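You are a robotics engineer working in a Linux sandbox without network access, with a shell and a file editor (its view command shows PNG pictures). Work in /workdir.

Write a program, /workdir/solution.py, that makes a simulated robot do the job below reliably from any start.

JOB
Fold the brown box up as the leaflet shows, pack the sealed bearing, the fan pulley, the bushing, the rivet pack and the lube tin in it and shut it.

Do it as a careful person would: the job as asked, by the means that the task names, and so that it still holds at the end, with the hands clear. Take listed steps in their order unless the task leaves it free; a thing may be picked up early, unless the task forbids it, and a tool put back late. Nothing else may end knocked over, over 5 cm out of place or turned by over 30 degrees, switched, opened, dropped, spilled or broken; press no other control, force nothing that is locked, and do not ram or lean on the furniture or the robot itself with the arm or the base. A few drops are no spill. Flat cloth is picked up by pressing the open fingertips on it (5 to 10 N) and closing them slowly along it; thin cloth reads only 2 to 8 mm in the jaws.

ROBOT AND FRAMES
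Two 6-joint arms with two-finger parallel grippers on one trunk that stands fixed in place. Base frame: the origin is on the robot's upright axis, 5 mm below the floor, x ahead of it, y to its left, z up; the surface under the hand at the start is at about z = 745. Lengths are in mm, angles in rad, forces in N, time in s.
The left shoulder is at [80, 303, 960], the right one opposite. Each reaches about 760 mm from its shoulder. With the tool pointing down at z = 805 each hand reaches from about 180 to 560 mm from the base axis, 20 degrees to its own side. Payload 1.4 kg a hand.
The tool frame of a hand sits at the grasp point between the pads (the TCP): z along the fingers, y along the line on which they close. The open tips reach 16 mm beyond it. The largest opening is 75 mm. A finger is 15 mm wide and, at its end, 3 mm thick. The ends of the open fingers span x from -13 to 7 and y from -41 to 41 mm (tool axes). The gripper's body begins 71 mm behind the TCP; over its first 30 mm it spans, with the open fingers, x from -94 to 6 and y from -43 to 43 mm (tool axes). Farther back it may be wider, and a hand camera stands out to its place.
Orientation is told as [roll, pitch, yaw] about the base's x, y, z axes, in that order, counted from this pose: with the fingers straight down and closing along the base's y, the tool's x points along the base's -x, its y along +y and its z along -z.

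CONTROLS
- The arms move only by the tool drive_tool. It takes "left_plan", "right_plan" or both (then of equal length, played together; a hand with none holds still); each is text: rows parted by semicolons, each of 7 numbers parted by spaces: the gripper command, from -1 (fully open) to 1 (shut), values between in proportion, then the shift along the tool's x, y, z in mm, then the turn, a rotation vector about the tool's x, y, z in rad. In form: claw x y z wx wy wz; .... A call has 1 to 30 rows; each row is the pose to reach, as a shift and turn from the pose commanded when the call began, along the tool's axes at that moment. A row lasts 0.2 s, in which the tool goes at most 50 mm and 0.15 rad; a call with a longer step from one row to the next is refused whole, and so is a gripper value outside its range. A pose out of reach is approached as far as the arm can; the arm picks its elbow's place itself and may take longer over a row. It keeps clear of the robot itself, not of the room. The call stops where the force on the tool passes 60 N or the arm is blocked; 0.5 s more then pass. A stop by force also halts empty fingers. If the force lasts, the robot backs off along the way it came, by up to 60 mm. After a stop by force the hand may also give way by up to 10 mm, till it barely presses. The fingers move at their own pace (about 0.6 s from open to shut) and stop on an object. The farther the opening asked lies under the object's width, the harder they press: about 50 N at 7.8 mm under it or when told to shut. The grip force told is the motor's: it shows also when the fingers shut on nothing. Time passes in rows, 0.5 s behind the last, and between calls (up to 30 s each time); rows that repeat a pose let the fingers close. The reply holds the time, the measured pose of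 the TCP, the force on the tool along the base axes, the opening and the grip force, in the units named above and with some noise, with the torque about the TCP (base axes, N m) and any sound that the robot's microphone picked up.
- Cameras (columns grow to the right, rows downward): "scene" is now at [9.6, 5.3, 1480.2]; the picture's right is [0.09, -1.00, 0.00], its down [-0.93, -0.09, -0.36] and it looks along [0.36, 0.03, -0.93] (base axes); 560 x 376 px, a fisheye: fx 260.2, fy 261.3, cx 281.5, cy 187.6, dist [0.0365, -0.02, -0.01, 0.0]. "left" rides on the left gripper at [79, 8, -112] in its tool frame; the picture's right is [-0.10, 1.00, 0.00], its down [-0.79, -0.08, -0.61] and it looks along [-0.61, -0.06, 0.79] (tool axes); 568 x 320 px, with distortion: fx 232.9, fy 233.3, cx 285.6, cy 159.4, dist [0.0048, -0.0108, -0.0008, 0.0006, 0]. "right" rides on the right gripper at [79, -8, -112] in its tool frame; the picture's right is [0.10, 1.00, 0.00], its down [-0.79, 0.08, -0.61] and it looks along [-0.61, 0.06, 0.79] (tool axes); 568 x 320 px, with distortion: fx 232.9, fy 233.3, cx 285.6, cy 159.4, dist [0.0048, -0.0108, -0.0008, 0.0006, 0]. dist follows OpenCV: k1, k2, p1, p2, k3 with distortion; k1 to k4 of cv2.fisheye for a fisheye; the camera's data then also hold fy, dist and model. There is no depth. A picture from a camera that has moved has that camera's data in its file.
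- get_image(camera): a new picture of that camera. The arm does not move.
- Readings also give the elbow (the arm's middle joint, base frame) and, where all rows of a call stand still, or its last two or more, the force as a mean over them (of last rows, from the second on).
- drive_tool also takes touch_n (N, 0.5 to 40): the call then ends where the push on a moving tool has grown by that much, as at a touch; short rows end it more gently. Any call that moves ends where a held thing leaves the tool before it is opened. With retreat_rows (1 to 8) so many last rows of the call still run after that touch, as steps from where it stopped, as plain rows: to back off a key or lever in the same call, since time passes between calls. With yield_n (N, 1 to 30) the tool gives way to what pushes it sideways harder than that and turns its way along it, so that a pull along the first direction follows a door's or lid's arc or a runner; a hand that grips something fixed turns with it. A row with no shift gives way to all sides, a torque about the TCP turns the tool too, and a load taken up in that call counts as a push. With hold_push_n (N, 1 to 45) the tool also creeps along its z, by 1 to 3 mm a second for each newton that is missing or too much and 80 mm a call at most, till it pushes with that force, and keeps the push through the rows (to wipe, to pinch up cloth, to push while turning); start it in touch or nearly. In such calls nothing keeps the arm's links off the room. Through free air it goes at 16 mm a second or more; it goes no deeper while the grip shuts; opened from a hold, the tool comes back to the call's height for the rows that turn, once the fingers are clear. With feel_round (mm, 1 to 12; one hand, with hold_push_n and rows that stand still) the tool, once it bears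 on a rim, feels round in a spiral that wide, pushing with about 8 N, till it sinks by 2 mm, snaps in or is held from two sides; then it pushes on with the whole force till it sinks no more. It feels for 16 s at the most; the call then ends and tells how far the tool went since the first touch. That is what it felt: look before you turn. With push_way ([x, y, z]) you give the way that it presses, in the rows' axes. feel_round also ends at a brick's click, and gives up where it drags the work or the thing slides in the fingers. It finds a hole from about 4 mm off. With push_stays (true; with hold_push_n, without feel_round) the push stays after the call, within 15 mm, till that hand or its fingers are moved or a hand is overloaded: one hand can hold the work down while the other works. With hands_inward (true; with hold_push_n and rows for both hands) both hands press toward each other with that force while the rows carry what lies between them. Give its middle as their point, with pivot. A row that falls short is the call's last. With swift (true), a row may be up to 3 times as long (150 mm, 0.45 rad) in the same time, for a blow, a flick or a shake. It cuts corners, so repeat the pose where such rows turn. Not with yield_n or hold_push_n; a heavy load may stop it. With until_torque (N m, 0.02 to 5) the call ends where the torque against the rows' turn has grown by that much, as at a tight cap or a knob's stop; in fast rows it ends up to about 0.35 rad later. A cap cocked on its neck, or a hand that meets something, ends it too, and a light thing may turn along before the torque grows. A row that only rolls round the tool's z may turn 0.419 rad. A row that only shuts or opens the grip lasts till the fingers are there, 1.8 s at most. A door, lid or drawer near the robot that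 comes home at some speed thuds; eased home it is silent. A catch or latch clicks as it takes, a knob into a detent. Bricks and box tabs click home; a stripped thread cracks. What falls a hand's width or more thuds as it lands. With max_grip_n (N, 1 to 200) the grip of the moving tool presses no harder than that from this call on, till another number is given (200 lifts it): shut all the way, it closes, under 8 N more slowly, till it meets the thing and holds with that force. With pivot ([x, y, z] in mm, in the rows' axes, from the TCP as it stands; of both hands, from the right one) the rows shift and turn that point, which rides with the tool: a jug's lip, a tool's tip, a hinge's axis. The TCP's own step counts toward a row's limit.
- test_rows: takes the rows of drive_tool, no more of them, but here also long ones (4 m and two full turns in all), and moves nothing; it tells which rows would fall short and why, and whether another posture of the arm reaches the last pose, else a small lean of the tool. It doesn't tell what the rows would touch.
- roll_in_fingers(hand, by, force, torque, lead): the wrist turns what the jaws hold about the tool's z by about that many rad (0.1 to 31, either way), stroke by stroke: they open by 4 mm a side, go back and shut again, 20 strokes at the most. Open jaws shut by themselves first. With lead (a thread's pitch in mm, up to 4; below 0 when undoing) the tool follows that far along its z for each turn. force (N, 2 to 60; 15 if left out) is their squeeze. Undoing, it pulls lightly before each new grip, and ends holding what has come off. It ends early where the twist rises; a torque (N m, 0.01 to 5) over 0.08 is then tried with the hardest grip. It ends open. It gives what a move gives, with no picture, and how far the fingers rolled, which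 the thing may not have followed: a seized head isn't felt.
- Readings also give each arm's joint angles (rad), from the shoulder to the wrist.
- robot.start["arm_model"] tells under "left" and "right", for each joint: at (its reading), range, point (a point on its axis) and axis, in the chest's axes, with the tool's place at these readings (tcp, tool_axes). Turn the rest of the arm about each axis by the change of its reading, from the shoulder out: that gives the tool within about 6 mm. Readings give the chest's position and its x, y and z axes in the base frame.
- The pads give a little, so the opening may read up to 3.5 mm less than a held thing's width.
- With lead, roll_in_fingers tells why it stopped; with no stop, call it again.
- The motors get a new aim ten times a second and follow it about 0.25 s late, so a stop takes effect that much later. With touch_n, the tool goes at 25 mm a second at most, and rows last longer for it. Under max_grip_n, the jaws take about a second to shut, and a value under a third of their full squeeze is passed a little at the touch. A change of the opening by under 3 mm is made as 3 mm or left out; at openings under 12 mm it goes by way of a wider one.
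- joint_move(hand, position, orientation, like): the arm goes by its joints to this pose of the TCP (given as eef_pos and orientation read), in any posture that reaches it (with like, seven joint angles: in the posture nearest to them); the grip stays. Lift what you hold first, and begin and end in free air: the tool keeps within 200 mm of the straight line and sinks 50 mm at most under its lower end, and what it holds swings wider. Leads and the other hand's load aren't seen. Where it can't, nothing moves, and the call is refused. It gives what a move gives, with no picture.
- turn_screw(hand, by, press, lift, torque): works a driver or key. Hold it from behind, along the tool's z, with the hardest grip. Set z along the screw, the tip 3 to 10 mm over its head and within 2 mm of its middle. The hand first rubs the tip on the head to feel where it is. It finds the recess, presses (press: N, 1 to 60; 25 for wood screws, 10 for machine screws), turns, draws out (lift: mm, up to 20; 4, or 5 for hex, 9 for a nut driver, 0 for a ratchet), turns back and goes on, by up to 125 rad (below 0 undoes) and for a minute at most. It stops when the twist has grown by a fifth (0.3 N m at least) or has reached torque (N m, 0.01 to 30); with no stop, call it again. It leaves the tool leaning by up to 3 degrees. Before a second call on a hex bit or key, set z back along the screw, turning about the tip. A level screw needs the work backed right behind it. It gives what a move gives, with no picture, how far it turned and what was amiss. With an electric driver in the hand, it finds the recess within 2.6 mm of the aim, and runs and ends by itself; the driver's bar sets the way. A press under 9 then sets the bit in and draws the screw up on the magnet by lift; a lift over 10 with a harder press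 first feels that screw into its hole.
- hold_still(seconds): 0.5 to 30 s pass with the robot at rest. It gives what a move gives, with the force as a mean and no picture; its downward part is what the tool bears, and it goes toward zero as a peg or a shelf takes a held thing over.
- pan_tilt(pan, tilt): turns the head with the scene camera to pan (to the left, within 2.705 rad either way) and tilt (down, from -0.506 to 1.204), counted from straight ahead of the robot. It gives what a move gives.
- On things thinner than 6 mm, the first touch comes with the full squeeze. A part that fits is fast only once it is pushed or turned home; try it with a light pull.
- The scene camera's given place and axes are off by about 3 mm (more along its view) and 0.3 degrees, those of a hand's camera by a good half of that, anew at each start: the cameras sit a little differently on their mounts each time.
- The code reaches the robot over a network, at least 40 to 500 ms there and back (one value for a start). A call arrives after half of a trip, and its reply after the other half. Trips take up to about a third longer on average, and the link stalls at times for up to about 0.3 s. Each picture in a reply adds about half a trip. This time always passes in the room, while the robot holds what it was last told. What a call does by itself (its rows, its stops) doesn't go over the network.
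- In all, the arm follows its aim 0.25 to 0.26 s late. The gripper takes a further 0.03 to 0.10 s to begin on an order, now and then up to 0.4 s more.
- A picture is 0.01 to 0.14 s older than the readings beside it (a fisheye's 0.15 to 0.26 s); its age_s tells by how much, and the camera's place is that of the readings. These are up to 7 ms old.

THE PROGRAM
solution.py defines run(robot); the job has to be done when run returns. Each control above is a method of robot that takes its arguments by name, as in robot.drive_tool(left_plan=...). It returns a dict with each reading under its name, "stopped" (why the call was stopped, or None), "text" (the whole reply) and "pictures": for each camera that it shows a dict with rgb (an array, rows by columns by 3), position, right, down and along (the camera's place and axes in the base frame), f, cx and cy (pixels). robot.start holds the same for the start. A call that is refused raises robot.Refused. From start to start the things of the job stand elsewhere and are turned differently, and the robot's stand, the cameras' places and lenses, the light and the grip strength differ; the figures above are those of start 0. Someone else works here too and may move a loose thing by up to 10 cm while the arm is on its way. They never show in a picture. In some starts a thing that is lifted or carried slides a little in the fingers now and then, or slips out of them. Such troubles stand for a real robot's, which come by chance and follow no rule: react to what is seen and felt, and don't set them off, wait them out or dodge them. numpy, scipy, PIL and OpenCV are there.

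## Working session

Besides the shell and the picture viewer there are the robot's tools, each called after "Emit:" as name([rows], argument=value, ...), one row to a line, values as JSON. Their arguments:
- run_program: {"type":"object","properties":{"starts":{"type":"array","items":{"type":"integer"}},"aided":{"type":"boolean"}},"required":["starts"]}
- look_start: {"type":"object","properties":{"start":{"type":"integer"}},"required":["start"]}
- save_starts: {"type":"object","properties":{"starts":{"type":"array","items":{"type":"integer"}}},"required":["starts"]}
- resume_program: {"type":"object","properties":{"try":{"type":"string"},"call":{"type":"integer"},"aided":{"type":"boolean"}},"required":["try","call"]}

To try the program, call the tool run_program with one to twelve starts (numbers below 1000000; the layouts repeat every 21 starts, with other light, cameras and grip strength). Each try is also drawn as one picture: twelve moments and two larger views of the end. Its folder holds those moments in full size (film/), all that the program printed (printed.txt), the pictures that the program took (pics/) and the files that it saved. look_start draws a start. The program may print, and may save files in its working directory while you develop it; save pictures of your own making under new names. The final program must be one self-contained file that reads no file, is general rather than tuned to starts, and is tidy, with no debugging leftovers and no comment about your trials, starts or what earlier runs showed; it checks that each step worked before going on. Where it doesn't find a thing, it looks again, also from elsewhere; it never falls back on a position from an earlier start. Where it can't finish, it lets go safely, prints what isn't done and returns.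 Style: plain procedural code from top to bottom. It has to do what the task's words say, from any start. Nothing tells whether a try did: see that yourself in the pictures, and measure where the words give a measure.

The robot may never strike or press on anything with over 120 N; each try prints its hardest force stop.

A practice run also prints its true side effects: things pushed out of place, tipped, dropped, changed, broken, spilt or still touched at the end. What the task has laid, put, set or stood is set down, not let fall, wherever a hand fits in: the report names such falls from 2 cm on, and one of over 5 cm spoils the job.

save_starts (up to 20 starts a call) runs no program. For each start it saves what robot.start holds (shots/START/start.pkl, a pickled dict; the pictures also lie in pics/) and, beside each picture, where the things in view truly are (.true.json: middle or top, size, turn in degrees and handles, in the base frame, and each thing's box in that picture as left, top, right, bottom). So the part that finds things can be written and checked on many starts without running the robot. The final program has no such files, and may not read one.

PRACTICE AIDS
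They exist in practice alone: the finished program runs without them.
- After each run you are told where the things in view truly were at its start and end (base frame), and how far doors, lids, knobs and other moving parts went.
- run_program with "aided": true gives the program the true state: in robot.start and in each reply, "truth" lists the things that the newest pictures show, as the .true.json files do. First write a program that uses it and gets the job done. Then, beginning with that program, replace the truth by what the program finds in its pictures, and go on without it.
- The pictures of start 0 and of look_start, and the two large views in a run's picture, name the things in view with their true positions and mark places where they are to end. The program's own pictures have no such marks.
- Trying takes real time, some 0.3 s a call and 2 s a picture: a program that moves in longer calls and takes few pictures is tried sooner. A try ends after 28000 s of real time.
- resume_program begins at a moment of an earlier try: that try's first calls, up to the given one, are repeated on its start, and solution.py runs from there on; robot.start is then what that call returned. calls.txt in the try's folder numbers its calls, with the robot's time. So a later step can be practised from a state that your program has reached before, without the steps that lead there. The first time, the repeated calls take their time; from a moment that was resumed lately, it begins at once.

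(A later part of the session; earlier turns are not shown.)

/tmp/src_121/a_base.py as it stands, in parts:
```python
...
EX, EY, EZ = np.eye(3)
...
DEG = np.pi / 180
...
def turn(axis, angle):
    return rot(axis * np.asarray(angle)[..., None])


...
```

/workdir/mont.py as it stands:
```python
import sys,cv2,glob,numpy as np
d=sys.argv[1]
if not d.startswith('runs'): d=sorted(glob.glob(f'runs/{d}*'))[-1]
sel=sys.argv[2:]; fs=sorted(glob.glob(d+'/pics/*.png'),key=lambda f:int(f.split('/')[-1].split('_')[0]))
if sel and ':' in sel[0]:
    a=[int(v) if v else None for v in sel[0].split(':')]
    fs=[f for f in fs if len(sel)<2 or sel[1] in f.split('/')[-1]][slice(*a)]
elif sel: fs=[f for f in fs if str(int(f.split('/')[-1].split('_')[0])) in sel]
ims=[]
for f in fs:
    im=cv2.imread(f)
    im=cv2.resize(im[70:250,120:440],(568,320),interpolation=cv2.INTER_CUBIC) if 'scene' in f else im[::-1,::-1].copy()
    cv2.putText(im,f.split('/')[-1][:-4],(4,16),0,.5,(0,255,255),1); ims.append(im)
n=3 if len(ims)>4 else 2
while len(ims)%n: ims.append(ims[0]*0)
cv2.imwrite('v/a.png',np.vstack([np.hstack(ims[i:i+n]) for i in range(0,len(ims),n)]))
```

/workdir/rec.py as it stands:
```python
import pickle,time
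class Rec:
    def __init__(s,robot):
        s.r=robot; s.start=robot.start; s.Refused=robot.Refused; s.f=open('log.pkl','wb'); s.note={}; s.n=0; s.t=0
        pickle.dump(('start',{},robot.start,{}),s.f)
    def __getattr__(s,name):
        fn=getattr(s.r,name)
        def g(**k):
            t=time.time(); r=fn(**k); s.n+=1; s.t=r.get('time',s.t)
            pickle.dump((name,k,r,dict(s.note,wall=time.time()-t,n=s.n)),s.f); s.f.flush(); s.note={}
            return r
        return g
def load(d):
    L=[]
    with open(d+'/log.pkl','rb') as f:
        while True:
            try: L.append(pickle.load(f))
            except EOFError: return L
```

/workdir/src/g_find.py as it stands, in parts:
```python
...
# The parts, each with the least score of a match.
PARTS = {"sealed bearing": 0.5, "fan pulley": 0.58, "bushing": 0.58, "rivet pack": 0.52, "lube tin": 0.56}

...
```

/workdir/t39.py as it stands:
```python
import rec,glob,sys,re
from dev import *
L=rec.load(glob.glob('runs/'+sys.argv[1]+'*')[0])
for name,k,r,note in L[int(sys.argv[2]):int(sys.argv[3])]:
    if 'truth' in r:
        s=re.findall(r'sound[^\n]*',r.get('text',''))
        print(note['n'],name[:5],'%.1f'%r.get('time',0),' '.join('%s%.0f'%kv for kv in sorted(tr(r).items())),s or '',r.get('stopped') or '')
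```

```bash
cd /workdir && grep -n "def tr(" -A28 dev.py | cut -c1-200; sed -i "s/for kv in sorted(tr(r).items()))/for kv in sorted(tr(r).items()) if not isinstance(kv[1],tuple))/" t39.py && ./py t39.py 125_start214 946 1020 | cut -c1-170 | awk '{k=$0; sub(/^[0-9]+ [a-z_]+ [0-9.]+/,"",k); if(k!=p) print; p=k}'
```

```text
7:def tr(r):
8-    o={}
9-    for t in r.get('truth',[]):
10-        if 'now' in t and t['name'][10:] in SH: o[SH[t['name'][10:]]]=t['now']
11-        if t['name']=='brown box': o['box']=(*t['centre'],t['yaw'],t['tilt'])
12-    return o
13-_seen={}
14-def trs(r,all=False):
15-    o=[]
16-    for k,v in sorted(tr(r).items()):
17-        v=tuple(int(a) for a in v) if k=='box' else round(v)
18-        if all or np.abs(np.subtract(_seen.get(k,0),v)).max()>(2 if k=='box' else 1): o.append(f'{k}={v}'.replace(' ','')); _seen[k]=v
19-    return ' '.join(o)
20-LOGF=None
21-def out(*a):
22-    t=' '.join(' '.join(str(v).split()).replace('[ ','[').replace(', ',',') for v in a)
23-    if LOGF: LOGF.write(t+'\n'); LOGF.flush()
24-    else: print(t)
25-log=lambda *a:out(*[np.array(v) if isinstance(v,list) and v and isinstance(v[0],np.floating) else v for v in a])
26-def show(a,tag='',t=vec(7,0,16)):
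27-    p,R=tool_pose(a); c,Rb=box_pose()
28-    I=lambda v:','.join('%d'%round(x) for x in v)
29-    out(' ',tag,'tip',I(Rb.T@(p+R@t-c)),'F',I(Rb.T@np.array(world.last.get(a.hand+'_contact_force',[0,0,0]))),trs(world.last))
30-import zlib
31-def dump(): return zlib.compress(pickle.dumps({k:v for k,v in vars(world).items() if k not in('robot','last')}),1)
32-def undump(b): world.strokes={n:[0] for n in PANELS}; vars(world).setdefault('edge_push',3.); vars(world).setdefault('most_push',11.); vars(world).setdefault('locked',False); vars(world).update(pic
33-def checkpoint(what):
34-    if LOGF: open(f'ck_{world.robot.n}.pkl','wb').write(dump())
35-    out('##',world.robot.n,what,'t%d'%world.robot.t)
946 get_i 0.0 F90 Fl61 I100 Lid8 Ls89 Rbe89 Rs90 Rw98 T79  
949 drive 2319.7 B41 F90 I100 Lbe91 Ls89 Lw98 Rbe89 Rs90 T79  
950 drive 2321.3 B41 F90 I100 Lbe91 Lid8 Ls89 Rbe89 Rs90 T79  
951 drive 2324.6 F90 Fl61 I100 Lid8 Ls89 Lw98 Rs90 Rw98 T79  
955 drive 2333.8 B90 F90 Fl61 I100 Lid58 Lw98 Rs90 Rw98 T79  
956 get_i 0.0 B90 F90 Fl61 I100 Lid58 Lw98 Rbe90 Rs90 Rw98 T79  
958 drive 2339.1 B90 F90 Fl61 I100 Lid59 Lw98 Rbe90 Rs90 Rw98 T79  
959 drive 2341.6 B90 F90 Fl61 I100 Lid68 Lw98 Rbe90 Rs90 Rw98 T79  
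960 drive 2345.7 B90 F90 Fl61 I100 Lbe91 Lid68 Lw98 Rbe90 Rw98 T79  
963 drive 2350.5 B90 F90 Fl64 I100 Lbe91 Lid67 Lw98 Rbe90 Rw98 T79  
964 drive 2351.7 B90 F90 Fl68 I100 Lbe91 Lid68 Lw98 Rbe90 Rw98 T79  
965 drive 2353.0 B90 F90 Fl85 I100 Lbe91 Lid67 Lw98 Rbe90 Rw98 T79  
966 drive 2354.8 B90 F90 Fl104 I100 Lbe91 Lid68 Lw98 Rbe90 Rw98 T79  
967 drive 2356.0 B90 F90 Fl106 I100 Lbe91 Lid72 Lw98 Rbe90 Rw98 T79  
968 drive 2357.5 B90 F90 Fl106 I100 Lbe91 Lid76 Lw98 Rbe90 Rw98 T79  
969 drive 2358.8 B90 F90 Fl106 I100 Lbe91 Lid79 Lw98 Rbe90 Rw98 T79  
970 drive 2360.4 B90 F90 Fl105 I100 Lbe91 Lid84 Lw98 Rbe90 Rw97 T79  
971 drive 2362.1 B90 F90 Fl94 I100 Lbe91 Lid84 Lw98 Rbe90 Rw97 T79  
974 drive 2367.8 B90 F90 Fl94 I100 Lbe91 Lid84 Lw98 Rbe91 Rw97 T79  
977 drive 2380.0 B90 F90 Fl94 I100 Lbe91 Lid84 Lw98 Rbe90 Rw97 T79  
979 drive 2386.4 B85 F90 Fl63 I100 Lbe89 Lid71 Lw98 Rbe89 Rw97 T79  
980 drive 2390.1 B85 F90 Fl63 I100 Lbe89 Lid71 Lw98 Rs90 Rw97 T79  
981 drive 2391.9 B75 F90 Fl63 I100 Lbe88 Lid58 Lw98 Rs90 Rw97 T79  
982 drive 2394.8 F90 Fl63 I100 Lid51 Rbe89 Rs90 Rw97 T79  
983 get_i 0.0 F90 Fl63 I100 Lid51 Ls89 Rbe89 Rs90 Rw97 T79  
986 drive 2401.3 F90 Fl63 I100 Lbe88 Lid51 Ls89 Lw98 Rs90 T79  
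987 drive 2402.9 B51 F90 I100 Lbe88 Lid51 Ls89 Rbe89 Rs90 T79  
988 drive 2406.5 B51 F90 I100 Lbe88 Lid51 Lw98 Rbe89 Rw97 T79  
991 drive 2412.4 B90 F90 Fl63 I100 Lbe90 Lid52 Rbe90 Rw97 T79  
992 get_i 0.0 B90 F90 Fl63 I100 Lbe90 Lid52 Lw98 Rbe90 Rs90 Rw97 T79  
995 drive 2420.7 B90 F90 Fl63 I100 Lbe90 Lid67 Lw98 Rbe90 Rs90 Rw97 T79  
997 drive 2423.7 B90 F90 Fl63 I100 Lbe90 Lid68 Lw98 Rbe90 Rs90 Rw97 T79  
998 drive 2425.4 B90 F90 Fl64 I100 Lbe90 Lid67 Lw98 Rbe90 Rs90 Rw97 T79  
999 drive 2426.7 B90 F90 Fl69 I100 Lbe90 Lid69 Lw98 Rbe90 Rs90 Rw97 T79  
1000 drive 2427.9 B90 F90 Fl88 I100 Lbe90 Lid68 Lw98 Rbe90 Rs90 Rw97 T79  
1001 drive 2429.2 B90 F90 Fl94 I100 Lbe90 Lid68 Lw98 Rbe90 Rs90 Rw97 T79  
1002 drive 2430.5 B90 F90 Fl109 I100 Lbe90 Lid69 Lw98 Rbe90 Rs90 Rw97 T79  
1003 drive 2431.8 B90 F90 Fl111 I100 Lbe90 Lid73 Lw98 Rbe90 Rs90 Rw97 T79  
1004 drive 2433.1 B90 F90 Fl112 I100 Lbe90 Lid77 Lw98 Rbe90 Rs90 Rw97 T79  
1005 drive 2434.4 B90 F90 Fl112 I100 Lbe90 Lid79 Lw98 Rbe90 Rs90 Rw97 T79  
1006 drive 2435.9 B90 F90 Fl108 I100 Lbe90 Lid82 Lw98 Rbe90 Rs90 Rw97 T79  
1007 drive 2437.5 B87 F90 Fl97 I100 Lbe89 Lid85 Lw98 Rbe89 Rs90 Rw97 T79  
1008 drive 2439.4 B90 F90 Fl89 I100 Lbe91 Lid92 Lw98 Rbe90 Rs90 Rw143 T79  
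1011 drive 2451.7 B89 F90 Fl90 I100 Lbe91 Lid89 Lw98 Rbe90 Rs90 Rw127 T79  
1012 drive 2453.6 B89 F90 Fl92 I100 Lbe91 Lid88 Lw98 Rbe90 Rs90 Rw98 T79  
1013 drive 2458.1 B87 F90 Fl90 I100 Lbe89 Lid87 Lw98 Rbe89 Rs90 Rw98 T79  
1016 drive 2466.4 B87 F90 Fl90 I100 Lid87 Lw98 Rbe89 Rs90 Rw98 T79  
1018 get_i 0.0 B87 F90 Fl90 I100 Lid87 Rs90 Rw98 T79  
1019 get_i 0.0 B87 F90 Fl90 I100 Lid87 Rbe89 Rs90 Rw98 T79  
```

```bash
cd /workdir && ls runs/125_start214/pics | grep png | sort -n | tail -22 | tr '\n' ' '; ./py mont.py 125_start214 941 948 949 950 956 960 && cat > /tmp/q.py <<'E'
import rec,glob,sys
from dev import *
L=rec.load('runs/125_start214')
p=None
for name,k,r,note in L[780:]:
    t={x['name']:x for x in r.get('truth',[])}
    if 'brown box' in t and 'fan pulley' in t:
        b=t['brown box']; x=t['fan pulley']
        s=(tuple(np.int32(np.round((np.array(x['centre'])-b['centre'])@turn(EZ,b['yaw']*DEG)))),x['size'],x.get('tilt'))
        if p is None or np.abs(np.subtract(s[0],p[0])).max()>2: print(note['n'],s,b['size']); p=s
for x in L[975][2]['truth']: print({k:v for k,v in x.items() if k in('name','centre','size','now','tilt')})
E
cp /tmp/q.py t40.py; ./py t40.py
```

```text
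974_scene.png 975_left.png 976_left.png 978_scene.png 979_left.png 980_right.png 984_scene.png 985_right.png 988_scene.png 989_right.png 993_right.png 1015_scene.png 1016_left.png 1017_right.png 1021_scene.png 1022_right.png 1024_scene.png 1025_right.png 1028_right.png 1049_scene.png 1050_left.png 1051_right.png 780 ((np.int32(-91), np.int32(733), np.int32(10)), [60.0, 57.0, 22.0], 0) [203.0, 183.0, 3.0]
782 ((np.int32(-88), np.int32(733), np.int32(10)), [60.0, 57.0, 22.0], 0) [203.0, 183.0, 3.0]
783 ((np.int32(140), np.int32(747), np.int32(10)), [60.0, 57.0, 22.0], 0) [203.0, 183.0, 3.0]
808 ((np.int32(142), np.int32(752), np.int32(10)), [60.0, 57.0, 22.0], 0) [203.0, 183.0, 3.0]
828 ((np.int32(186), np.int32(242), np.int32(51)), [60.0, 57.0, 22.0], 24) [203.0, 183.0, 3.0]
829 ((np.int32(121), np.int32(20), np.int32(74)), [60.0, 57.0, 22.0], 14) [203.0, 183.0, 3.0]
830 ((np.int32(67), np.int32(-15), np.int32(71)), [60.0, 57.0, 22.0], 2) [203.0, 183.0, 3.0]
833 ((np.int32(67), np.int32(-14), np.int32(29)), [60.0, 57.0, 22.0], 2) [203.0, 183.0, 3.0]
834 ((np.int32(64), np.int32(-17), np.int32(13)), [60.0, 57.0, 22.0], 1) [203.0, 183.0, 3.0]
1008 ((np.int32(49), np.int32(-18), np.int32(12)), [60.0, 57.0, 22.0], 0) [203.0, 183.0, 3.0]
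{'name': 'brown box', 'centre': [460.0, 119.0, 745.0], 'size': [203.0, 183.0, 3.0], 'tilt': 0}
{'name': 'sealed bearing', 'centre': [426.0, 60.0, 755.0], 'size': [50.0, 48.0, 17.0], 'tilt': 0}
{'name': 'brown box inside', 'size': [176.0, 146.0]}
{'name': 'fan pulley', 'centre': [394.0, 124.0, 757.0], 'size': [60.0, 57.0, 22.0], 'tilt': 0}
{'name': 'bushing', 'centre': [456.0, 103.0, 755.0], 'size': [40.0, 38.0, 18.0], 'tilt': 0}
{'name': 'lube tin', 'centre': [503.0, 83.0, 756.0], 'size': [53.0, 53.0, 19.0], 'tilt': 0}
{'name': 'brown box back wall', 'centre': [478.0, 29.0, 769.0], 'now': 90.5}
{'name': 'brown box lid flap', 'centre': [444.0, 199.0, 789.0], 'now': 94.4}
{'name': 'brown box wall top', 'centre': [443.0, 206.0, 794.0], 'now': 79.1}
{'name': 'brown box inner wall', 'centre': [443.0, 202.0, 771.0], 'now': 99.9}
{'name': 'brown box lid', 'centre': [461.0, 114.0, 801.0], 'now': 84.3}
{'name': 'brown box front wall', 'centre': [442.0, 209.0, 769.0], 'now': 89.5}
{'name': 'brown box right back ear', 'centre': [404.0, 18.0, 769.0], 'now': 90.6}
{'name': 'brown box left back ear', 'centre': [551.0, 48.0, 769.0], 'now': 91.2}
{'name': 'brown box left lid wing', 'centre': [553.0, 138.0, 782.0], 'now': 97.8}
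{'name': 'brown box right lid wing', 'centre': [367.0, 101.0, 782.0], 'now': 97.0}
```

View /workdir/v/a.png

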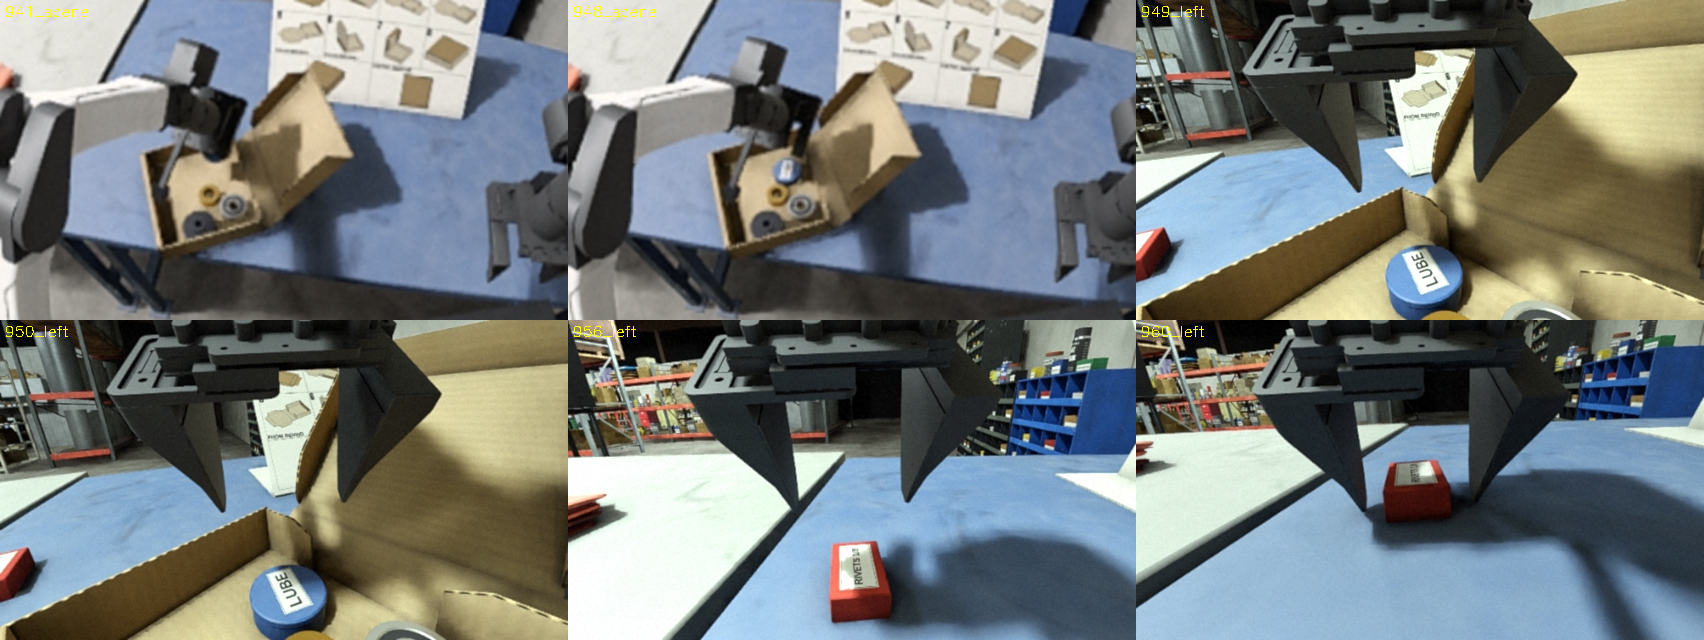

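```bash
cd /workdir && awk '/^## 761/,/^## 872/' runs/125_start214/log.txt | cut -c1-160; sed -n 76,354p src/h_carry.py
```

```text
## 761 raise the back wall t1823
plan raise the back wall r [0.0,0.5,0.0] [0.0,-40.0,0.0,0.6] -0.08
L777 0.83 B42 Lid8
slide [450. 100. 193.]
choose slide the box l ['right side',1.0,0.0,0.0,-1.0,0.2] 0.99
L780 0.90 B42
L789 0.87 @455,102,192
## 789 pack the bushing t1933
pack bushing r [374.5 -560.5 749.1 0. 0.6] [456.4 92.8 752. 1.8 0.6]
carry 89.16205084963042
see bushing 0.77 [-2.5 8.5] 35.0 err [-7. 16.]
above [-0. 0.6 -1.1]
 at tip 217,615,-4 F 1,-2,9 box=(460,101,745,-168,0)
see bushing 0.65 [1.5 -6. ] 41.0 err [-6. 10.]
miss [5.5 -8.4 -0. ]
width 38.1
POOR 0.53
POOR 0.50,head alone
 put tip 8,15,-2 F 1,1,4 B=42 Lid=8
POOR 0.53
L811 0.56 Lbe100(91) Fl67 @453,97,194 err-8,-9,6,2
see bushing 0.39 [-7.5 0. ] 35.0 err [-11. -4.]
L816 0.90 @455,105,193 err-6,-1,6,1
## 816 pack the fan pulley t1996
pack fan pulley r [470. -649.5 749.1 0.8 0.4] [400.6 121.1 752. 2.1 0.4]
carry 121.44235178922577
see fan pulley 0.75 [-2.5 4. ] 56.0 err [-10. 14.]
above [1.2 -1.2 1. ]
 at tip 160,724,-10 F 2,-2,3 box=(461,106,745,-168,0)
see fan pulley 0.58 [10. -6.] 56.0 err [-0. 8.]
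miss [15.8 -9.9 -0. ]
width 59.6
 put tip 61,-18,-1 F 1,1,3 
POOR 0.63
L839 0.64 Rbe82(89) @456,100,192 err-4,-7,6,0
see fan pulley 0.32 [6. 4.] 56.0 err [9. 6.]
L844 0.91 @454,106,193 err-6,-1,6,1
## 844 pack the sealed bearing t2061
pack sealed bearing r [479.5 -540. 749.1 0. 0.3] [426.9 53.9 752. 2.4 0.3]
carry 121.24964590079719
see sealed bearing 0.86 [1. 4.] 48.0 err [-4. 15.]
above [2.4 0.2 2.8]
 at tip 117,623,-9 F -2,1,6 Fl=61
see sealed bearing 0.68 [1.5 -6. ] 48.0 err [-3. 9.]
miss [7.2 -6.4 -0. ]
width 47.3
 put tip 50,56,-3 F 4,2,4 
L867 0.78
see sealed bearing 0.49 [-5.5 -0.5] 48.0 err [-8. 1.]
## 872 pack the lube tin t2128
        if all(clearance(arm, true_joints_for(arm, *point[:2]), part.size[1], card_blocks()) > 8 for point in corners):
            best = min(best, low_route(arm, part, [start, *corners, goal]), key=lambda route: route[0])
    return best


def plan_transfer(part, spots):
    """The best arm, pick option and put option for taking a part to one of these spots, or None."""
    plans, blocks = [], part_blocks(part.name) + card_blocks(flat_panels())
    for wall in world.walls:                    # the hands keep within the table's ends, unless a part lies there
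        wall[6] += min(distance(part.centre, [wall]) - 130, 0)
    for pitch in GRASP_PITCHES if spots else ():
        for first, arm, pick in ranked(*grasp_task(pick_spots(part), pitch, pick_gap(part)), blocks=blocks):
            for second, _, put in ranked(*grasp_task(spots, pitch, part.size[1] + 2), [arm], blocks):
                plans.append((min(first, second) + 0.2 * (first + second), arm, pick, put))
    best, best_value = None, -np.inf
    for rating, arm, pick, put in sorted(plans, key=lambda plan: -plan[0]):
        if rating > best_value:
            height, path = carrying_route(arm, part, pick, put)
            if rating - max(height - 70, 0) / 200 > best_value:
                best, best_value = (arm, pick, put, path), rating - max(height - 70, 0) / 200
    return best


def outline_of(part, yaw):
    """Level steps from a part's middle to its rim."""
    rim = blend(EX, EY, np.arange(8) * np.pi / 4)
    return (rim.round() if part.size[0] > part.size[1] else rim) * part.size / 2 @ turn(EZ, -yaw)


def rim_distance(part, heading):
    if part.size[0] == part.size[1]:
        return part.size[0] / 2
    return 0.5 / (np.abs(blend(EX, EY, heading - part.yaw)) / part.size).max()


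def room_inside(points):
    """How far a part's outline keeps within the free space of the box."""
    origin, R = box_pose()
    local = ((points - origin) @ R)[..., :2]
    return np.minimum(local - FREE_INSIDE[0], FREE_INSIDE[1] - local).min((-1, -2))


def spots_in_box(part):
    """The bushing belongs in the middle and the other parts round it."""
    homes = CORNER_SPOTS.mean(0, keepdims=True) if part.name == "bushing" else CORNER_SPOTS
    others, spots = part_blocks(part.name), []
    for home, offset in product(homes, vec(*product((-6, 0, 6), repeat=2))):
        base = box_point(*(home + offset), CARD / 2)
        outlines = base + 5 * EZ + outline_of(part, HEADINGS + np.pi / 2)
        rooms = np.minimum(room_inside(outlines), distance(outlines, others).min(-1) - 3)
        spots += [(base, heading, norm(offset) / 60 + max(5 - room, 0) / 20)
                  for heading, room in zip(HEADINGS, rooms) if room > 0]
    return spots


def nearest_arm(part):
    return min(world.arms, key=lambda arm: norm(part.centre - arm.shoulder))


def awkwardness(arm, points):
    """How far these points are from the distance at which an arm works best."""
    return np.abs(norm((points - arm.shoulder)[..., :2]) - 425)


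def spots_on_table(part, cost_of, avoid=()):
    """The best free places on the table that the arm nearest to a part gets to."""
    bases = level_grid(vec(450, 0, table_height()), vec(330, 750), 25).reshape(-1, 3)
    awkward = awkwardness(nearest_arm(part), bases)
    cards = [block(point * [1, 1, 0] + table_height() * EZ, (0, 0, 0))
             for point in card_points(world.x, SLAB_POINTS[::4], SLAB_PANEL[::4])]
    room = distance(bases, cards + card_blocks() + part_blocks(part.name) + fixed_blocks() + list(avoid))
    costs = cost_of(bases) + np.maximum(100 - room, 0) / 100 + np.maximum(awkward - 80, 0) / 200
    costs[(room < 55) | (awkward > 200) | (off_table(bases) > -60) | (distance(bases, world.walls) < 90)] = np.inf
    spots = []
    while len(spots) < 400 and np.isfinite(costs.min()):
        spots += [(bases[costs.argmin()], heading, costs.min()) for heading in HEADINGS[::2]]
        costs[norm(bases - spots[-1][0]) < 40] = np.inf
    return [(base, heading, cost - spots[0][2]) for base, heading, cost in spots]


def look_for(arm, part, reach):
    """Find a part anew in a hand's view; returns None if it is not within reach of its place."""
    found = find_part(take_view(arm), part.name, base_of(part), reach,
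                      CARD_COLOUR if in_box(part.centre) else TABLE_COLOUR, places_but(part.name))
    log("see", part.name, "%.2f" % found.score, (found.centre - part.centre)[:2], found.size[1].round(), part_error(found))  # DEV
    return found if found.score > (0.33 if reach < 30 else 0.42) else None


def confirm(arm, part, if_unseen=None):
    """The part as a hand above it sees it, provided that it still lies about where it was."""
    found = look_for(arm, part, 25) or look_for(arm, part, 130) or if_unseen
    if not found:
        world.mistakes.append(world.parts.pop(part.name))
        raise Failed("the %s is not where it was seen" % part.name)
    found.yaw = part.yaw + wrap(2 * (found.yaw - part.yaw)) / 2 * (part.size[0] > part.size[1])
    world.parts[part.name] = found
    if norm(found.centre - part.centre) > 15 or abs(found.yaw - part.yaw) > 20 * DEG:
        raise Failed("the %s has moved" % part.name)
    return found


def touch_down(arm, option, gap, press):
    p, R, _, force = grasp_point(option, gap)
    move(arm, grasp_point(option, gap, 5), step=9, free=not arm.load)
    move(arm, (p, R, gap, force - np.r_[press * EZ, 0, 0, 0]), step=2, hold=1)


def pick_up(arm, part, pick):
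    """Set the fingertips down round a part, centre them by a last look and shut them; returns the opening."""
    gap = pick_gap(part)
    travel(arm, grasp_point(pick, gap, 65))
    yaw, part = part.yaw, confirm(arm, part)
    posture = pick[3] + part.yaw - yaw, pick[4]
    above = grasp_point((*base_of(part), *posture), gap, part.size[2] + 10)
    for _ in range(3):
        move(arm, above, step=10, hold=1, free=True)
        log("above", lag(arm, above))  # DEV
        if norm(lag(arm, above)[:2]) < 5:
            break
    touch_down(arm, (*base_of(part), *posture), gap, 4)
    show(arm, "at", fingertip(0, pick[4]))  # DEV
    seen = SimpleNamespace(**vars(part))
    seen.centre = part.centre + (tool_point(arm, fingertip(0, pick[4])) - base_of(part)) * EZ
    miss = ((look_for(arm, seen, 20) or seen).centre - tool_point(arm, PAD)) * [1, 1, 0]
    log("miss", miss)  # DEV
    if norm(miss) > 6:
        move(arm, shifted(arm.aim, 5 * EZ))
        touch_down(arm, (*base_of(part) + miss, *posture), gap, 4)
    width = min(grip(arm, 0.0, 12 if part.name == "rivet pack" else 30) for _ in range(2))
    log("width", width)  # DEV
    if abs(width + 1 - part.size[1]) > 11:
        world.misses[part.name].append(pick[3])
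        raise Failed("the jaws did not get the %s" % part.name)
    arm.load = world.parts.pop(part.name)
    arm.load.yaw -= posture[0]
    return width


def follow_box(arm, put):
    """Look whether the box has shifted under a hand that has come with a part, and adjust its place for it."""
    (origin, R), yaw = box_pose(), world.x[POSE][2]
    spot = (put[:3] - origin) @ R
    look(arm)
    put = *box_point(*spot), put[3] + world.x[POSE][2] - yaw, put[4]
    move(arm, grasp_point(put, 0.0, 26), step=10)
    return put


def set_down(arm, put):
    """Lower a held part onto its place, anew if it comes down where it would be in the lid's way."""
    outline, aim = outline_of(arm.load, arm.load.yaw + put[3]), vec(*put)
    for again in (False, True, True):
        if again:
            move(arm, shifted(arm.aim, 12 * EZ), grasp_point(aim, 0.0, 16), step=8)
        touch_down(arm, aim, 0.0, 3)
        middle = tool_point(arm, PAD)
        if arm.read_gap < 20 or not in_box(middle) or room_inside(middle + outline) > 1:
            break
        log("AGAIN", room_inside(middle + outline), put[:2] - middle[:2])  # DEV
        aim[:2] += 0.7 * (put[:2] - middle[:2])


def transfer(part, arm, pick, put, path):
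    """Pick a part up and set it down as planned."""
    log("carry", max(p[0][2] for p in path) - table_height())  # DEV
    width = pick_up(arm, part, pick)
    move(arm, shifted(arm.aim, 18 * EZ), *path, step=30)
    if arm.read_gap > 0.7 * width:
        put = follow_box(arm, put) if in_box(vec(*put[:3])) else put
        set_down(arm, put)
    show(arm, "put", fingertip(0, pick[4]))  # DEV
    if arm.read_gap < 0.7 * width:
        raise Failed("the %s slipped from the jaws" % part.name)
    part, arm.load = arm.load, None
    part.centre, part.yaw = np.r_[tool_point(arm, PAD)[:2], put[2] + part.size[2] / 2], part.yaw + put[3]
    world.parts[part.name] = part
    grip(arm, min(arm.read_gap + 9, 75), 20)
    move(arm, shifted(arm.aim, 25 * EZ), shifted(arm.aim, 55 * EZ), shifted(arm.aim, 70 * EZ, 75.0), step=10, hold=1)
    if in_box(part.centre):
        look(arm)
    world.parts[part.name] = look_for(arm, part, 20) or part
    rest(arm)


def hook_point(part, arm, option, share, press):
    """The shut fingertips stand behind a part, or on it, and have drawn it by this share of the option's length."""
    length, heading, tilt, roll, on_top = option
    R, way = hand_axes(unit(cross(EZ, part.centre - arm.shoulder)), tilt) @ turn(EZ, roll), blend(EX, EY, heading)
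    start = part.size[2] * EZ if on_top else 5 * EZ - (rim_distance(part, heading) + 12 + 8 * np.cos(tilt)) * way
    return place(base_of(part) + start + share * length * way, R, vec(0, 0, 16) - np.sign(R[2]) * [6, 3, 0], 0.0,
                 press * (on_top * ((share > 0) * way - 1.7 * EZ) - EZ))


def plan_drag(part):
    """The arm and the option for drawing a part to a handier distance, or None."""
    arm, obstacles = nearest_arm(part), card_blocks() + part_blocks(part.name) + fixed_blocks()
    room = min(part.size[0] / 2 + 10, distance(base_of(part), obstacles) + 5)

    def keys(*option):
        first, last = (hook_point(part, arm, option, share, 3) for share in (0, 1.1))
        return [shifted(first, 55 * EZ), first, *[(first[0] + share * (last[0] - first[0]), *last[1:])
                                                  for share in (0.25, 0.5, 0.75, 1)], shifted(last, 55 * EZ)]

    def cost(length, heading, tilt=0, roll=0, on_top=0):
        gain = awkwardness(arm, part.centre) - awkwardness(arm, part.centre + length * blend(EX, EY, heading))
        return (120 - gain) / 200 + abs(tilt) / 2 + abs(roll) / 8 + 0.6 * on_top

    options = []
    for length, heading in product((45, 80, 120), HEADINGS):
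        way = base_of(part) + np.linspace(15, length - 10, 5)[:, None] * blend(EX, EY, heading)
        if cost(length, heading) < 0.5 and distance(way, obstacles).min() > room \
                and off_table(way[-1]) < -50 and not in_box(part.centre):
            options += product([length], [heading], vec(-20, 10, 30, 42, 50, 57, 64, 70) * DEG,
                               vec(-100, -75, -45, 0, 45, 75, 100) * DEG, (0, 1))
    found = options and ranked(options, keys, cost, [arm], part_blocks(part.name) + card_blocks(pad=8))
    return found[0][1:] if found else None


def drag(part, arm, option):
    """Hook a part that the jaws cannot take, and draw it along as planned."""
    travel(arm, shifted(hook_point(part, arm, option, 0, 0), 55 * EZ))
    part = confirm(arm, part, part)
    above, down, *drawn, eased = (hook_point(part, arm, option, *stage)
                                  for stage in ((0, 0), (0, 5), (0.1, 4), (1, 4), (0.9, 0)))
    move(arm, above, down, step=7, hold=1, max_grip_n=20)
    show(arm, "hook", arm.aim[3][3:])  # DEV
    move(arm, *drawn, eased, shifted(eased, 55 * EZ), step=7)
    part.centre = part.centre + (option[0] - 12) * blend(EX, EY, option[1])
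    rest(arm)


def make_room(needed):
    """Put the loose parts that lie in these blocks aside; returns whether that could be done."""
    x = world.x.copy()
    x[POSE], x[CREASES] = world.work_pose, 0
    work_place = [block(point, (0, 0, 0)) for point in card_points(x, SLAB_POINTS[::4], SLAB_PANEL[::4])] + needed
    for name in loose_parts():
        part = world.parts[name]
        if distance(base_of(part) + 5 * EZ, needed) < part.size[0] / 2:
            plan = plan_transfer(part, spots_on_table(
                part, lambda bases: np.maximum(130 - distance(bases, work_place), 0) / 100
                + norm(bases - part.centre) / 600, needed))
            if not plan:
                world.unmovable.add(name)
                return False
            log("park", name, plan[0].hand[0], vec(*plan[1]), vec(*plan[2]))  # DEV
            transfer(part, *plan)
    return True


def take_stock(check_contents=False):
    """With both arms at rest, see how the box and the parts stand."""
    def sort_out():
        world.packed |= {part.name for part in world.parts.values()
                         if room_inside(part.centre + outline_of(part, part.yaw)) > -8 and world.tray_ready}

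    sort_out()
    view = look()[0]
    for name in sorted(world.packed) if check_contents else ():
        if all(find_part(view, name, base_of(world.parts[name]), 25, ground).score < 0.36
               for ground in (CARD_COLOUR, TABLE_COLOUR)):
            log("UNPACKED", name)  # DEV
            world.packed.remove(name)
            del world.parts[name]
    note_parts(best_set(scan_table(view, loose_parts())))
    search_parts()
    sort_out()


def plan_packing(part):
    """How to put a part in the box, or else to bring it nearer to that: an action and its plan, which may be None."""
    arm, handy = world.front_arm, box_point(190 * world.front_arm.side, 60, 0)
    limit = min(awkwardness(arm, part.centre) - 20, 110)
    plan = plan_transfer(part, spots_in_box(part)) or plan_transfer(part, spots_on_table(
        part, lambda bases: np.where(awkwardness(arm, bases) < max(limit, 50), norm(bases - handy) / 400, np.inf),
        [block(part.centre, (0, 0, 0), pad=10)]))
    return (transfer, plan) if plan else (drag, plan_drag(part))
```

```bash
cd /workdir && cat relook.py; cat rec.py | head -60; sed -n 36,60p dev.py | cut -c1-220; grep -n "def part_error" -A10 dev.py | cut -c1-200; sed -n 75,243p src/g_find.py
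```

```text
"""relook.py RUN:CALL ...: redo the look that ended at this call, and draw it"""
import dev,sys,rec
from dev import *
class B: n=0
ims=[]
for a in sys.argv[1:]:
    run,n=a.split(':'); n=int(n); L={x[3]['n']:x for x in rec.load(glob.glob('runs/'+run+'*')[0])[1:]}
    k=n
    while L[k][1]['camera']!='scene': k-=1
    undump(L[k][3]['world']); world.robot=B; V=[]; FRESH.clear()
    for i in range(k,n+1):
        c=L[i][1]['camera']; note_truth(L[i][2]); V.append(add_evidence(make_view(L[i][2]['pictures'][c],{a.hand:a for a in world.arms}.get(c))))
    x0=world.x.copy(); dev._est.clear(); print(a,x0[POSE],end=''); compare(fit_box(V))
    for v in V[:2]:
        im=cv2.resize(v.picture['rgb'][...,::-1],None,fx=v.zoom,fy=v.zoom); vo=np.uint8(np.dstack([128+100*v.votes]*3))
        for x,c in((x0,(255,255,0)),(world.x,(0,0,255))):
            cs,_=cv2.findContours(silhouette(v,card_points(x,SLAB_POINTS,SLAB_PANEL)),cv2.RETR_LIST,cv2.CHAIN_APPROX_NONE); cv2.drawContours(im,cs,-1,c,1); cv2.drawContours(vo,cs,-1,c,1)
        for i in(im,vo): ims.append(cv2.resize(i[::-1,::-1] if v.arm else i[200:520,280:848],(426,240),interpolation=cv2.INTER_AREA))
sheet(ims,4)
import pickle,time
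class Rec:
    def __init__(s,robot):
        s.r=robot; s.start=robot.start; s.Refused=robot.Refused; s.f=open('log.pkl','wb'); s.note={}; s.n=0; s.t=0
        pickle.dump(('start',{},robot.start,{}),s.f)
    def __getattr__(s,name):
        fn=getattr(s.r,name)
        def g(**k):
            t=time.time(); r=fn(**k); s.n+=1; s.t=r.get('time',s.t)
            pickle.dump((name,k,r,dict(s.note,wall=time.time()-t,n=s.n)),s.f); s.f.flush(); s.note={}
            return r
        return g
def load(d):
    L=[]
    with open(d+'/log.pkl','rb') as f:
        while True:
            try: L.append(pickle.load(f))
            except EOFError: return L
def restore(rb,run,n):
    undump(open(glob.glob(f'{D}/runs/{run}*/ck_{n}.pkl')[0],'rb').read()); world.robot=rb; rb.n=n
    if not hasattr(world,'vain_strokes'): world.vain_strokes={k:[] for k in PANELS}
def snapshot(): return {'world':dump()}
def overlay(view,k=2):
    im=cv2.resize(view.picture['rgb'][...,::-1],None,fx=k,fy=k,interpolation=cv2.INTER_CUBIC)
    cs,_=cv2.findContours(cv2.resize(np.uint8(view.hidden>0),None,fx=k,fy=k),cv2.RETR_LIST,cv2.CHAIN_APPROX_NONE); cv2.drawContours(im,cs,-1,(255,0,255),1)
    e=getattr(view,'edges',None) or visible_edges(view,world.x,camera_pose(view,world.x)); off=getattr(view,'offset',np.zeros(len(e.panel)))
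    for p,o,b in zip(e.pixels,off,e.beyond):
        cv2.circle(im,tuple(np.int32(((p+.5)*k-.5)*16)),12,(0,255,0) if abs(o)<1.2 else (0,0,255) if np.isfinite(o) else (255,255,0) if b>=0 else (0,255,255),-1,cv2.LINE_AA,4)
    return im[::-1,::-1].copy() if view.arm else im
def sheet(ims,n=2,f='v/a.png'):
    h=max(i.shape[0] for i in ims); w=max(i.shape[1] for i in ims); ims=[np.pad(i,((0,h-i.shape[0]),(0,w-i.shape[1]),(0,0))) for i in ims]
    while len(ims)%n: ims.append(ims[0]*0)
    cv2.imwrite(f,np.vstack([np.hstack(ims[i:i+n]) for i in range(0,len(ims),n)]))
def why(task,arms=None,blocks=(),touched=None):
    keys=stack([task[1](*o) for o in task[0]]); p,R,gap,force=keys
    touched=(card_blocks() if touched is None else touched)+[table_block()]
    for a in arms or world.arms:
        q=true_joints_for(a,p,R); m=joint_margin(a,q); c=clearance(a,q,gap,fixed_blocks()+list(blocks),touched)
        push=joint_loads(a,q,force)[1]; s=strain(a,q,push); am=joint_margin(a,q+push/STIFFNESS)
        k=np.argmax(np.minimum.reduce([(m-.05)/.2,(c-2)/20,(1.25-s)/.25,(am-.04)/.15]).min(1)); print(a.hand,np.round(task[0][k],2).tolist(),'jm',m[k].round(2).tolist(),'cl',c[k].round(),'strain',s[k].round(2).tolist(),'

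TRUE={}; THINGS={}; FRESH={}; world.clicks=0
def note_truth(r):
64:def part_error(p): return 'err %s'%(p.centre[:2]-THINGS[p.name]['centre'][:2]).round() if p.name in THINGS else ''
65-_est={}
66-def compare(q):
67-    o=[]
68-    for k,n in MY.items():
69-        g=round(world.x[crease(n)]/DEG); t=round(FRESH[k]) if k in FRESH else None; g0,t0=_est.get(k,(0,0))
70-        if abs(g-g0)>2 or t is not None and abs(t-t0)>3: o.append(f'{k}{g}'+(f'({t})' if t is not None and abs(t-g)>2 else '')); _est[k]=g,t0 if t is None else t
71-    p=world.x[POSE]*[1,1,1/DEG]
72-    if np.abs(p-_est.get('p',0)).max()>4: o.append('@%d,%d,%d'%tuple(p.round())); _est['p']=p
73-    if 'box' in FRESH:
74-        v=FRESH['box']; e=np.r_[world.x[BOX][:3]-v[:3],wrap(world.x[BOX][3]-v[3]*DEG)/DEG]
    world.leaflet = [block(foot + R @ vec(87, 0, 125), (153, 222, 3), R @ turn(EY, -55 * DEG)),
                     block(foot + R @ vec(140, 0, 50), (70, 215, 50), R)] if score > 0.65 else []

    front = seen & ~(pale & (np.abs((grid - foot) @ R[:, 1]) < 300) & ((grid - foot) @ R[:, 0] > -10))
    points, votes, fits = grid[front], np.where(bare[front], 1.0, -1.0), []
    for yaw in np.arange(-60, 61) * DEG:
        x, y, _ = (points @ turn(EZ, yaw)).T
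        middle = origin @ turn(EZ, yaw)
        _, right, left = best_span(y, votes * (np.abs(x - middle[0]) < 150))
        _, near, far = best_span(x, votes * (y > right) * (y < left))
        total, right, left = best_span(y, votes * (x > near) * (x < far))
        fits.append((total * (left - right > far - near), yaw, near, far, right, left))
    _, yaw, near, far, right, left = max(fits)
    near += 12                                  # the head also sees the face of the near edge
    log("leaflet %.2f" % score, foot[:2], "table", round(yaw / DEG), near, far - near, right, left - right)  # DEV
    R = turn(EZ, yaw)
    world.table = block(R @ vec((near + far) / 2, (right + left) / 2, table_height()),
                        ((far - near) / 2, (left - right) / 2, 0.1), R)
    walls = [block(R @ vec(500, end, 1000), (1500, 200, 1000), R) for end in (right - 210, left + 210)]
    world.walls = [wall for wall in walls
                   if all(clearance(arm, REST_JOINTS, 75.0, [wall]) > 20 for arm in world.arms)]


# ---------------------------------------------------------------- finding the parts

TABLE_COLOUR, CARD_COLOUR = (105, 120, 140), (150, 115, 75)
# The parts, each with the least score of a match.
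PARTS = {"sealed bearing": 0.5, "fan pulley": 0.58, "bushing": 0.58, "rivet pack": 0.52, "lube tin": 0.56}


def part_face(name, size, side, *layers, doubt=0.0):
    """A way for a part to lie: its size, its sides' colour, and the (width, colour, height) shapes on its top."""
    return SimpleNamespace(name=name, size=vec(*size), side=side, layers=list(layers), doubt=doubt)


STEEL, RED, DARK_RED = (190, 182, 175), (175, 65, 60), (120, 40, 38)
FACES = [
    part_face("sealed bearing", (52, 52, 16), (118, 118, 122),
              (52, STEEL, 0), (40, (60, 55, 55), 0), (29, STEEL, 0), (19, (62, 64, 70), 0)),
    part_face("fan pulley", (56, 56, 16), (42, 40, 44),
              (56, (54, 50, 50), 0), (29, (28, 27, 28), 0), (29, (59, 56, 57), 6), (11, (14, 13, 14), 6)),
    part_face("bushing", (38, 38, 17), (92, 70, 38), (38, (160, 115, 60), 0), (20, (45, 35, 25), 0)),
    part_face("rivet pack", (62, 40, 21), DARK_RED, ((62, 40), RED, 0), ((49, 26), (203, 201, 202), 0)),
    part_face("rivet pack", (62, 40, 21), DARK_RED, ((62, 40), RED, 0), doubt=0.1),
    part_face("rivet pack", (62, 22, 39), DARK_RED, ((62, 22), RED, 0), doubt=0.1),
    part_face("lube tin", (50, 50, 20), (55, 78, 115), (50, (100, 128, 172), 0), ((37, 19), (195, 193, 203), 0)),
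    part_face("lube tin", (50, 50, 20), (40, 62, 105), (50, (72, 118, 178), 0), doubt=0.05)]


def features(colour):
    """Brightness and two hues, in which light and colour cast are mere offsets."""
    return np.float32(np.log(colour) @ vec((0.17, 1, 0.7), (0.17, 0, -1.4), (0.17, -1, 0.7)))


def edge_field(image, step):
    """The direction of the edges in a picture of features, whichever side is the brighter."""
    along, across = np.gradient(image, step, axis=(0, 1))
    total = dot(along, along) + dot(across, across) + 0.035 ** 2
    return np.dstack([dot(along, along) - dot(across, across), 2 * dot(along, across)]) / total[..., None]


def likeness(image, pattern, area):
    """For each pixel: 1 if the image round it equals the pattern but for an offset, and 0 if it is unrelated."""
    weights, pattern = area / area.sum(), pattern - pattern[area].mean(0)
    mean, own = correlate(image, weights), dot(pattern, pattern)[area].mean()
    spread = correlate(dot(image, image), weights) - dot(mean, mean)
    return 2 * sum(correlate(image[..., k], weights * pattern[..., k]) for k in range(image.shape[2])) / (spread + own)


def part_pattern(face, yaw, scale, step, slant, ground):
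    """How a part looks at the level of its top, seen at a slant, and which pixels belong to it."""
    size, side, layers = face.size, face.side, face.layers
    grid = level_grid(0, size[0] / 2 + 16 + size[2] * norm(slant), step)[..., :2]
    image, nearest = np.zeros(grid.shape[:2] + (3,)) + ground, np.inf
    for shape, colour, height in [(layers[0][0], side, -share * size[2]) for share in (1, 0.66, 0.33)] + layers:
        points = (grid + height * slant) @ turn(EZ, yaw)[:2, :2] / scale
        outside = norm(points) - shape / 2 if np.isscalar(shape) else (np.abs(points) - vec(*shape) / 2).max(-1)
        image += np.clip(0.5 - outside / step, 0, 1)[..., None] * (colour - image)
        nearest = np.minimum(nearest, outside)
    return features(cv2.GaussianBlur(image, (0, 0), 1.2)), nearest < 8


def match_part(view, face, grid, yaws, scales, slant, ground):
    """For each point of a grid, how well a part fits there, and the yaw and scale at which it does."""
    step, pixels = norm(grid[0, 1] - grid[0, 0]), project(view, grid)
    image, hidden = features(sample(view.colour, pixels, 4)), sample(view.hidden, pixels, 1)
    edges, options, scores = edge_field(image, step), list(product(yaws, scales)), []
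    for yaw, scale in options:
        pattern, area = part_pattern(face, yaw, scale, step, slant, ground)
        scores.append((likeness(image, pattern, area) + likeness(edges, edge_field(pattern, step), area)) / 2)
    return np.max(scores, 0) * (correlate(hidden, area / area.sum()) < 0.3), vec(*options)[np.argmax(scores, 0)]


def yaws_of(face, count):
    return [0.0] if np.isscalar(face.layers[-1][0]) else np.arange(count) * np.pi / count


def find_face(view, face, near, reach, ground, taken):
    size = face.size
    top, camera = near + size[2] * EZ, camera_pose(view, world.x)[0]
    fine = np.clip(0.7 * norm(camera - top) / view.picture["f"], 1, 2.5)
    yaws, scales = yaws_of(face, 9), [1]
    for step, half in ((2.5, reach), (fine, 5)):
        slant = np.clip((camera - top)[:2] / (camera - near)[2], -1.5, 1.5)
        grid = level_grid(top, half + 65, step)
        scores, options = match_part(view, face, grid, yaws, scales, slant, ground)
        for place in taken:
            scores *= norm(grid - place) > 27
        best = np.unravel_index(np.argmax(scores - (norm(grid - top) > half)), scores.shape)
        top, (yaw, scale) = grid[best], options[best]
        yaws, scales = yaw + vec(-12, -6, 0, 6, 12) * DEG if len(yaws) > 1 else yaws, (0.93, 1, 1.07)
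    return SimpleNamespace(name=face.name, centre=top - size[2] / 2 * EZ, size=size * [scale, scale, 1], yaw=yaw,
                           score=scores[best] - face.doubt)


def find_part(view, name, near, reach, ground=TABLE_COLOUR, taken=()):
    """The best fit of a part that stands within reach of a point, other than at the places taken."""
    return max((find_face(view, face, near, reach, ground, taken) for face in FACES if face.name == name),
               key=lambda match: match.score)


def places_but(*names):
    return [part.centre for part in world.parts.values() if part.name not in names]


def least_score(match):
    """How well a match has to fit to be believed."""
    known, least = world.parts.get(match.name), PARTS[match.name]
    if known:
        least += 0.2 * (norm(match.centre - known.centre) > 130)
    elif in_box(match.centre) and world.tray_ready:
        least = 0.48
    return least + 0.12 * sum(mistake.name == match.name and norm(match.centre - mistake.centre) < 30
                              for mistake in world.mistakes)


def scan_table(view, names, slack=0.0):
    """The credible matches of these parts all over the table, away from the other parts."""
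    grid = level_grid(vec(480, 0, table_height() + 18), vec(440, 900), 3)
    free = (off_table(grid) < 20) & (sample(covered(view, world.leaflet), project(view, grid)) == 0)
    matches = []
    for name in names:
        scores = free * np.max([match_part(view, face, grid, yaws_of(face, 4), [1], np.zeros(2), TABLE_COLOUR)[0]
                                - face.doubt for face in FACES if face.name == name], 0)
        for _ in range(3):
            spot = grid.reshape(-1, 3)[scores.argmax()]
            if scores.max() > 0.3:
                matches.append(find_part(view, name, spot - 18 * EZ, 14))
            scores *= norm(grid - spot) > 35
        if name not in world.parts and world.tray_ready:
            matches.append(find_part(view, name, box_point(0, 0, CARD / 2), 110, CARD_COLOUR, places_but(name)))
    return [match for match in matches if match.score > least_score(match) - slack * (not in_box(match.centre))
            and all(norm(match.centre - place) > 30 for place in places_but(*names))]


def best_set(matches):
    """The best choice among these matches in which no part and no place occurs twice."""
    if not matches:
        return []
    first = max(matches, key=lambda match: match.score)
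    shared = [(match.name == first.name) + int(norm(match.centre - first.centre) < 30) for match in matches]
    beside, instead = ([match for match, count in zip(matches, shared) if count < most] for most in (1, 2))
    return max([first] + best_set(beside), best_set(instead), key=lambda choice: sum(match.score for match in choice))


def note_parts(matches):
    for part in matches:
        if part.name not in world.parts or norm(part.centre - world.parts[part.name].centre) > 12: log("saw", part.name, part.centre[:2].round(), "%.2f" % part.score)  # DEV
        world.parts[part.name] = part
```

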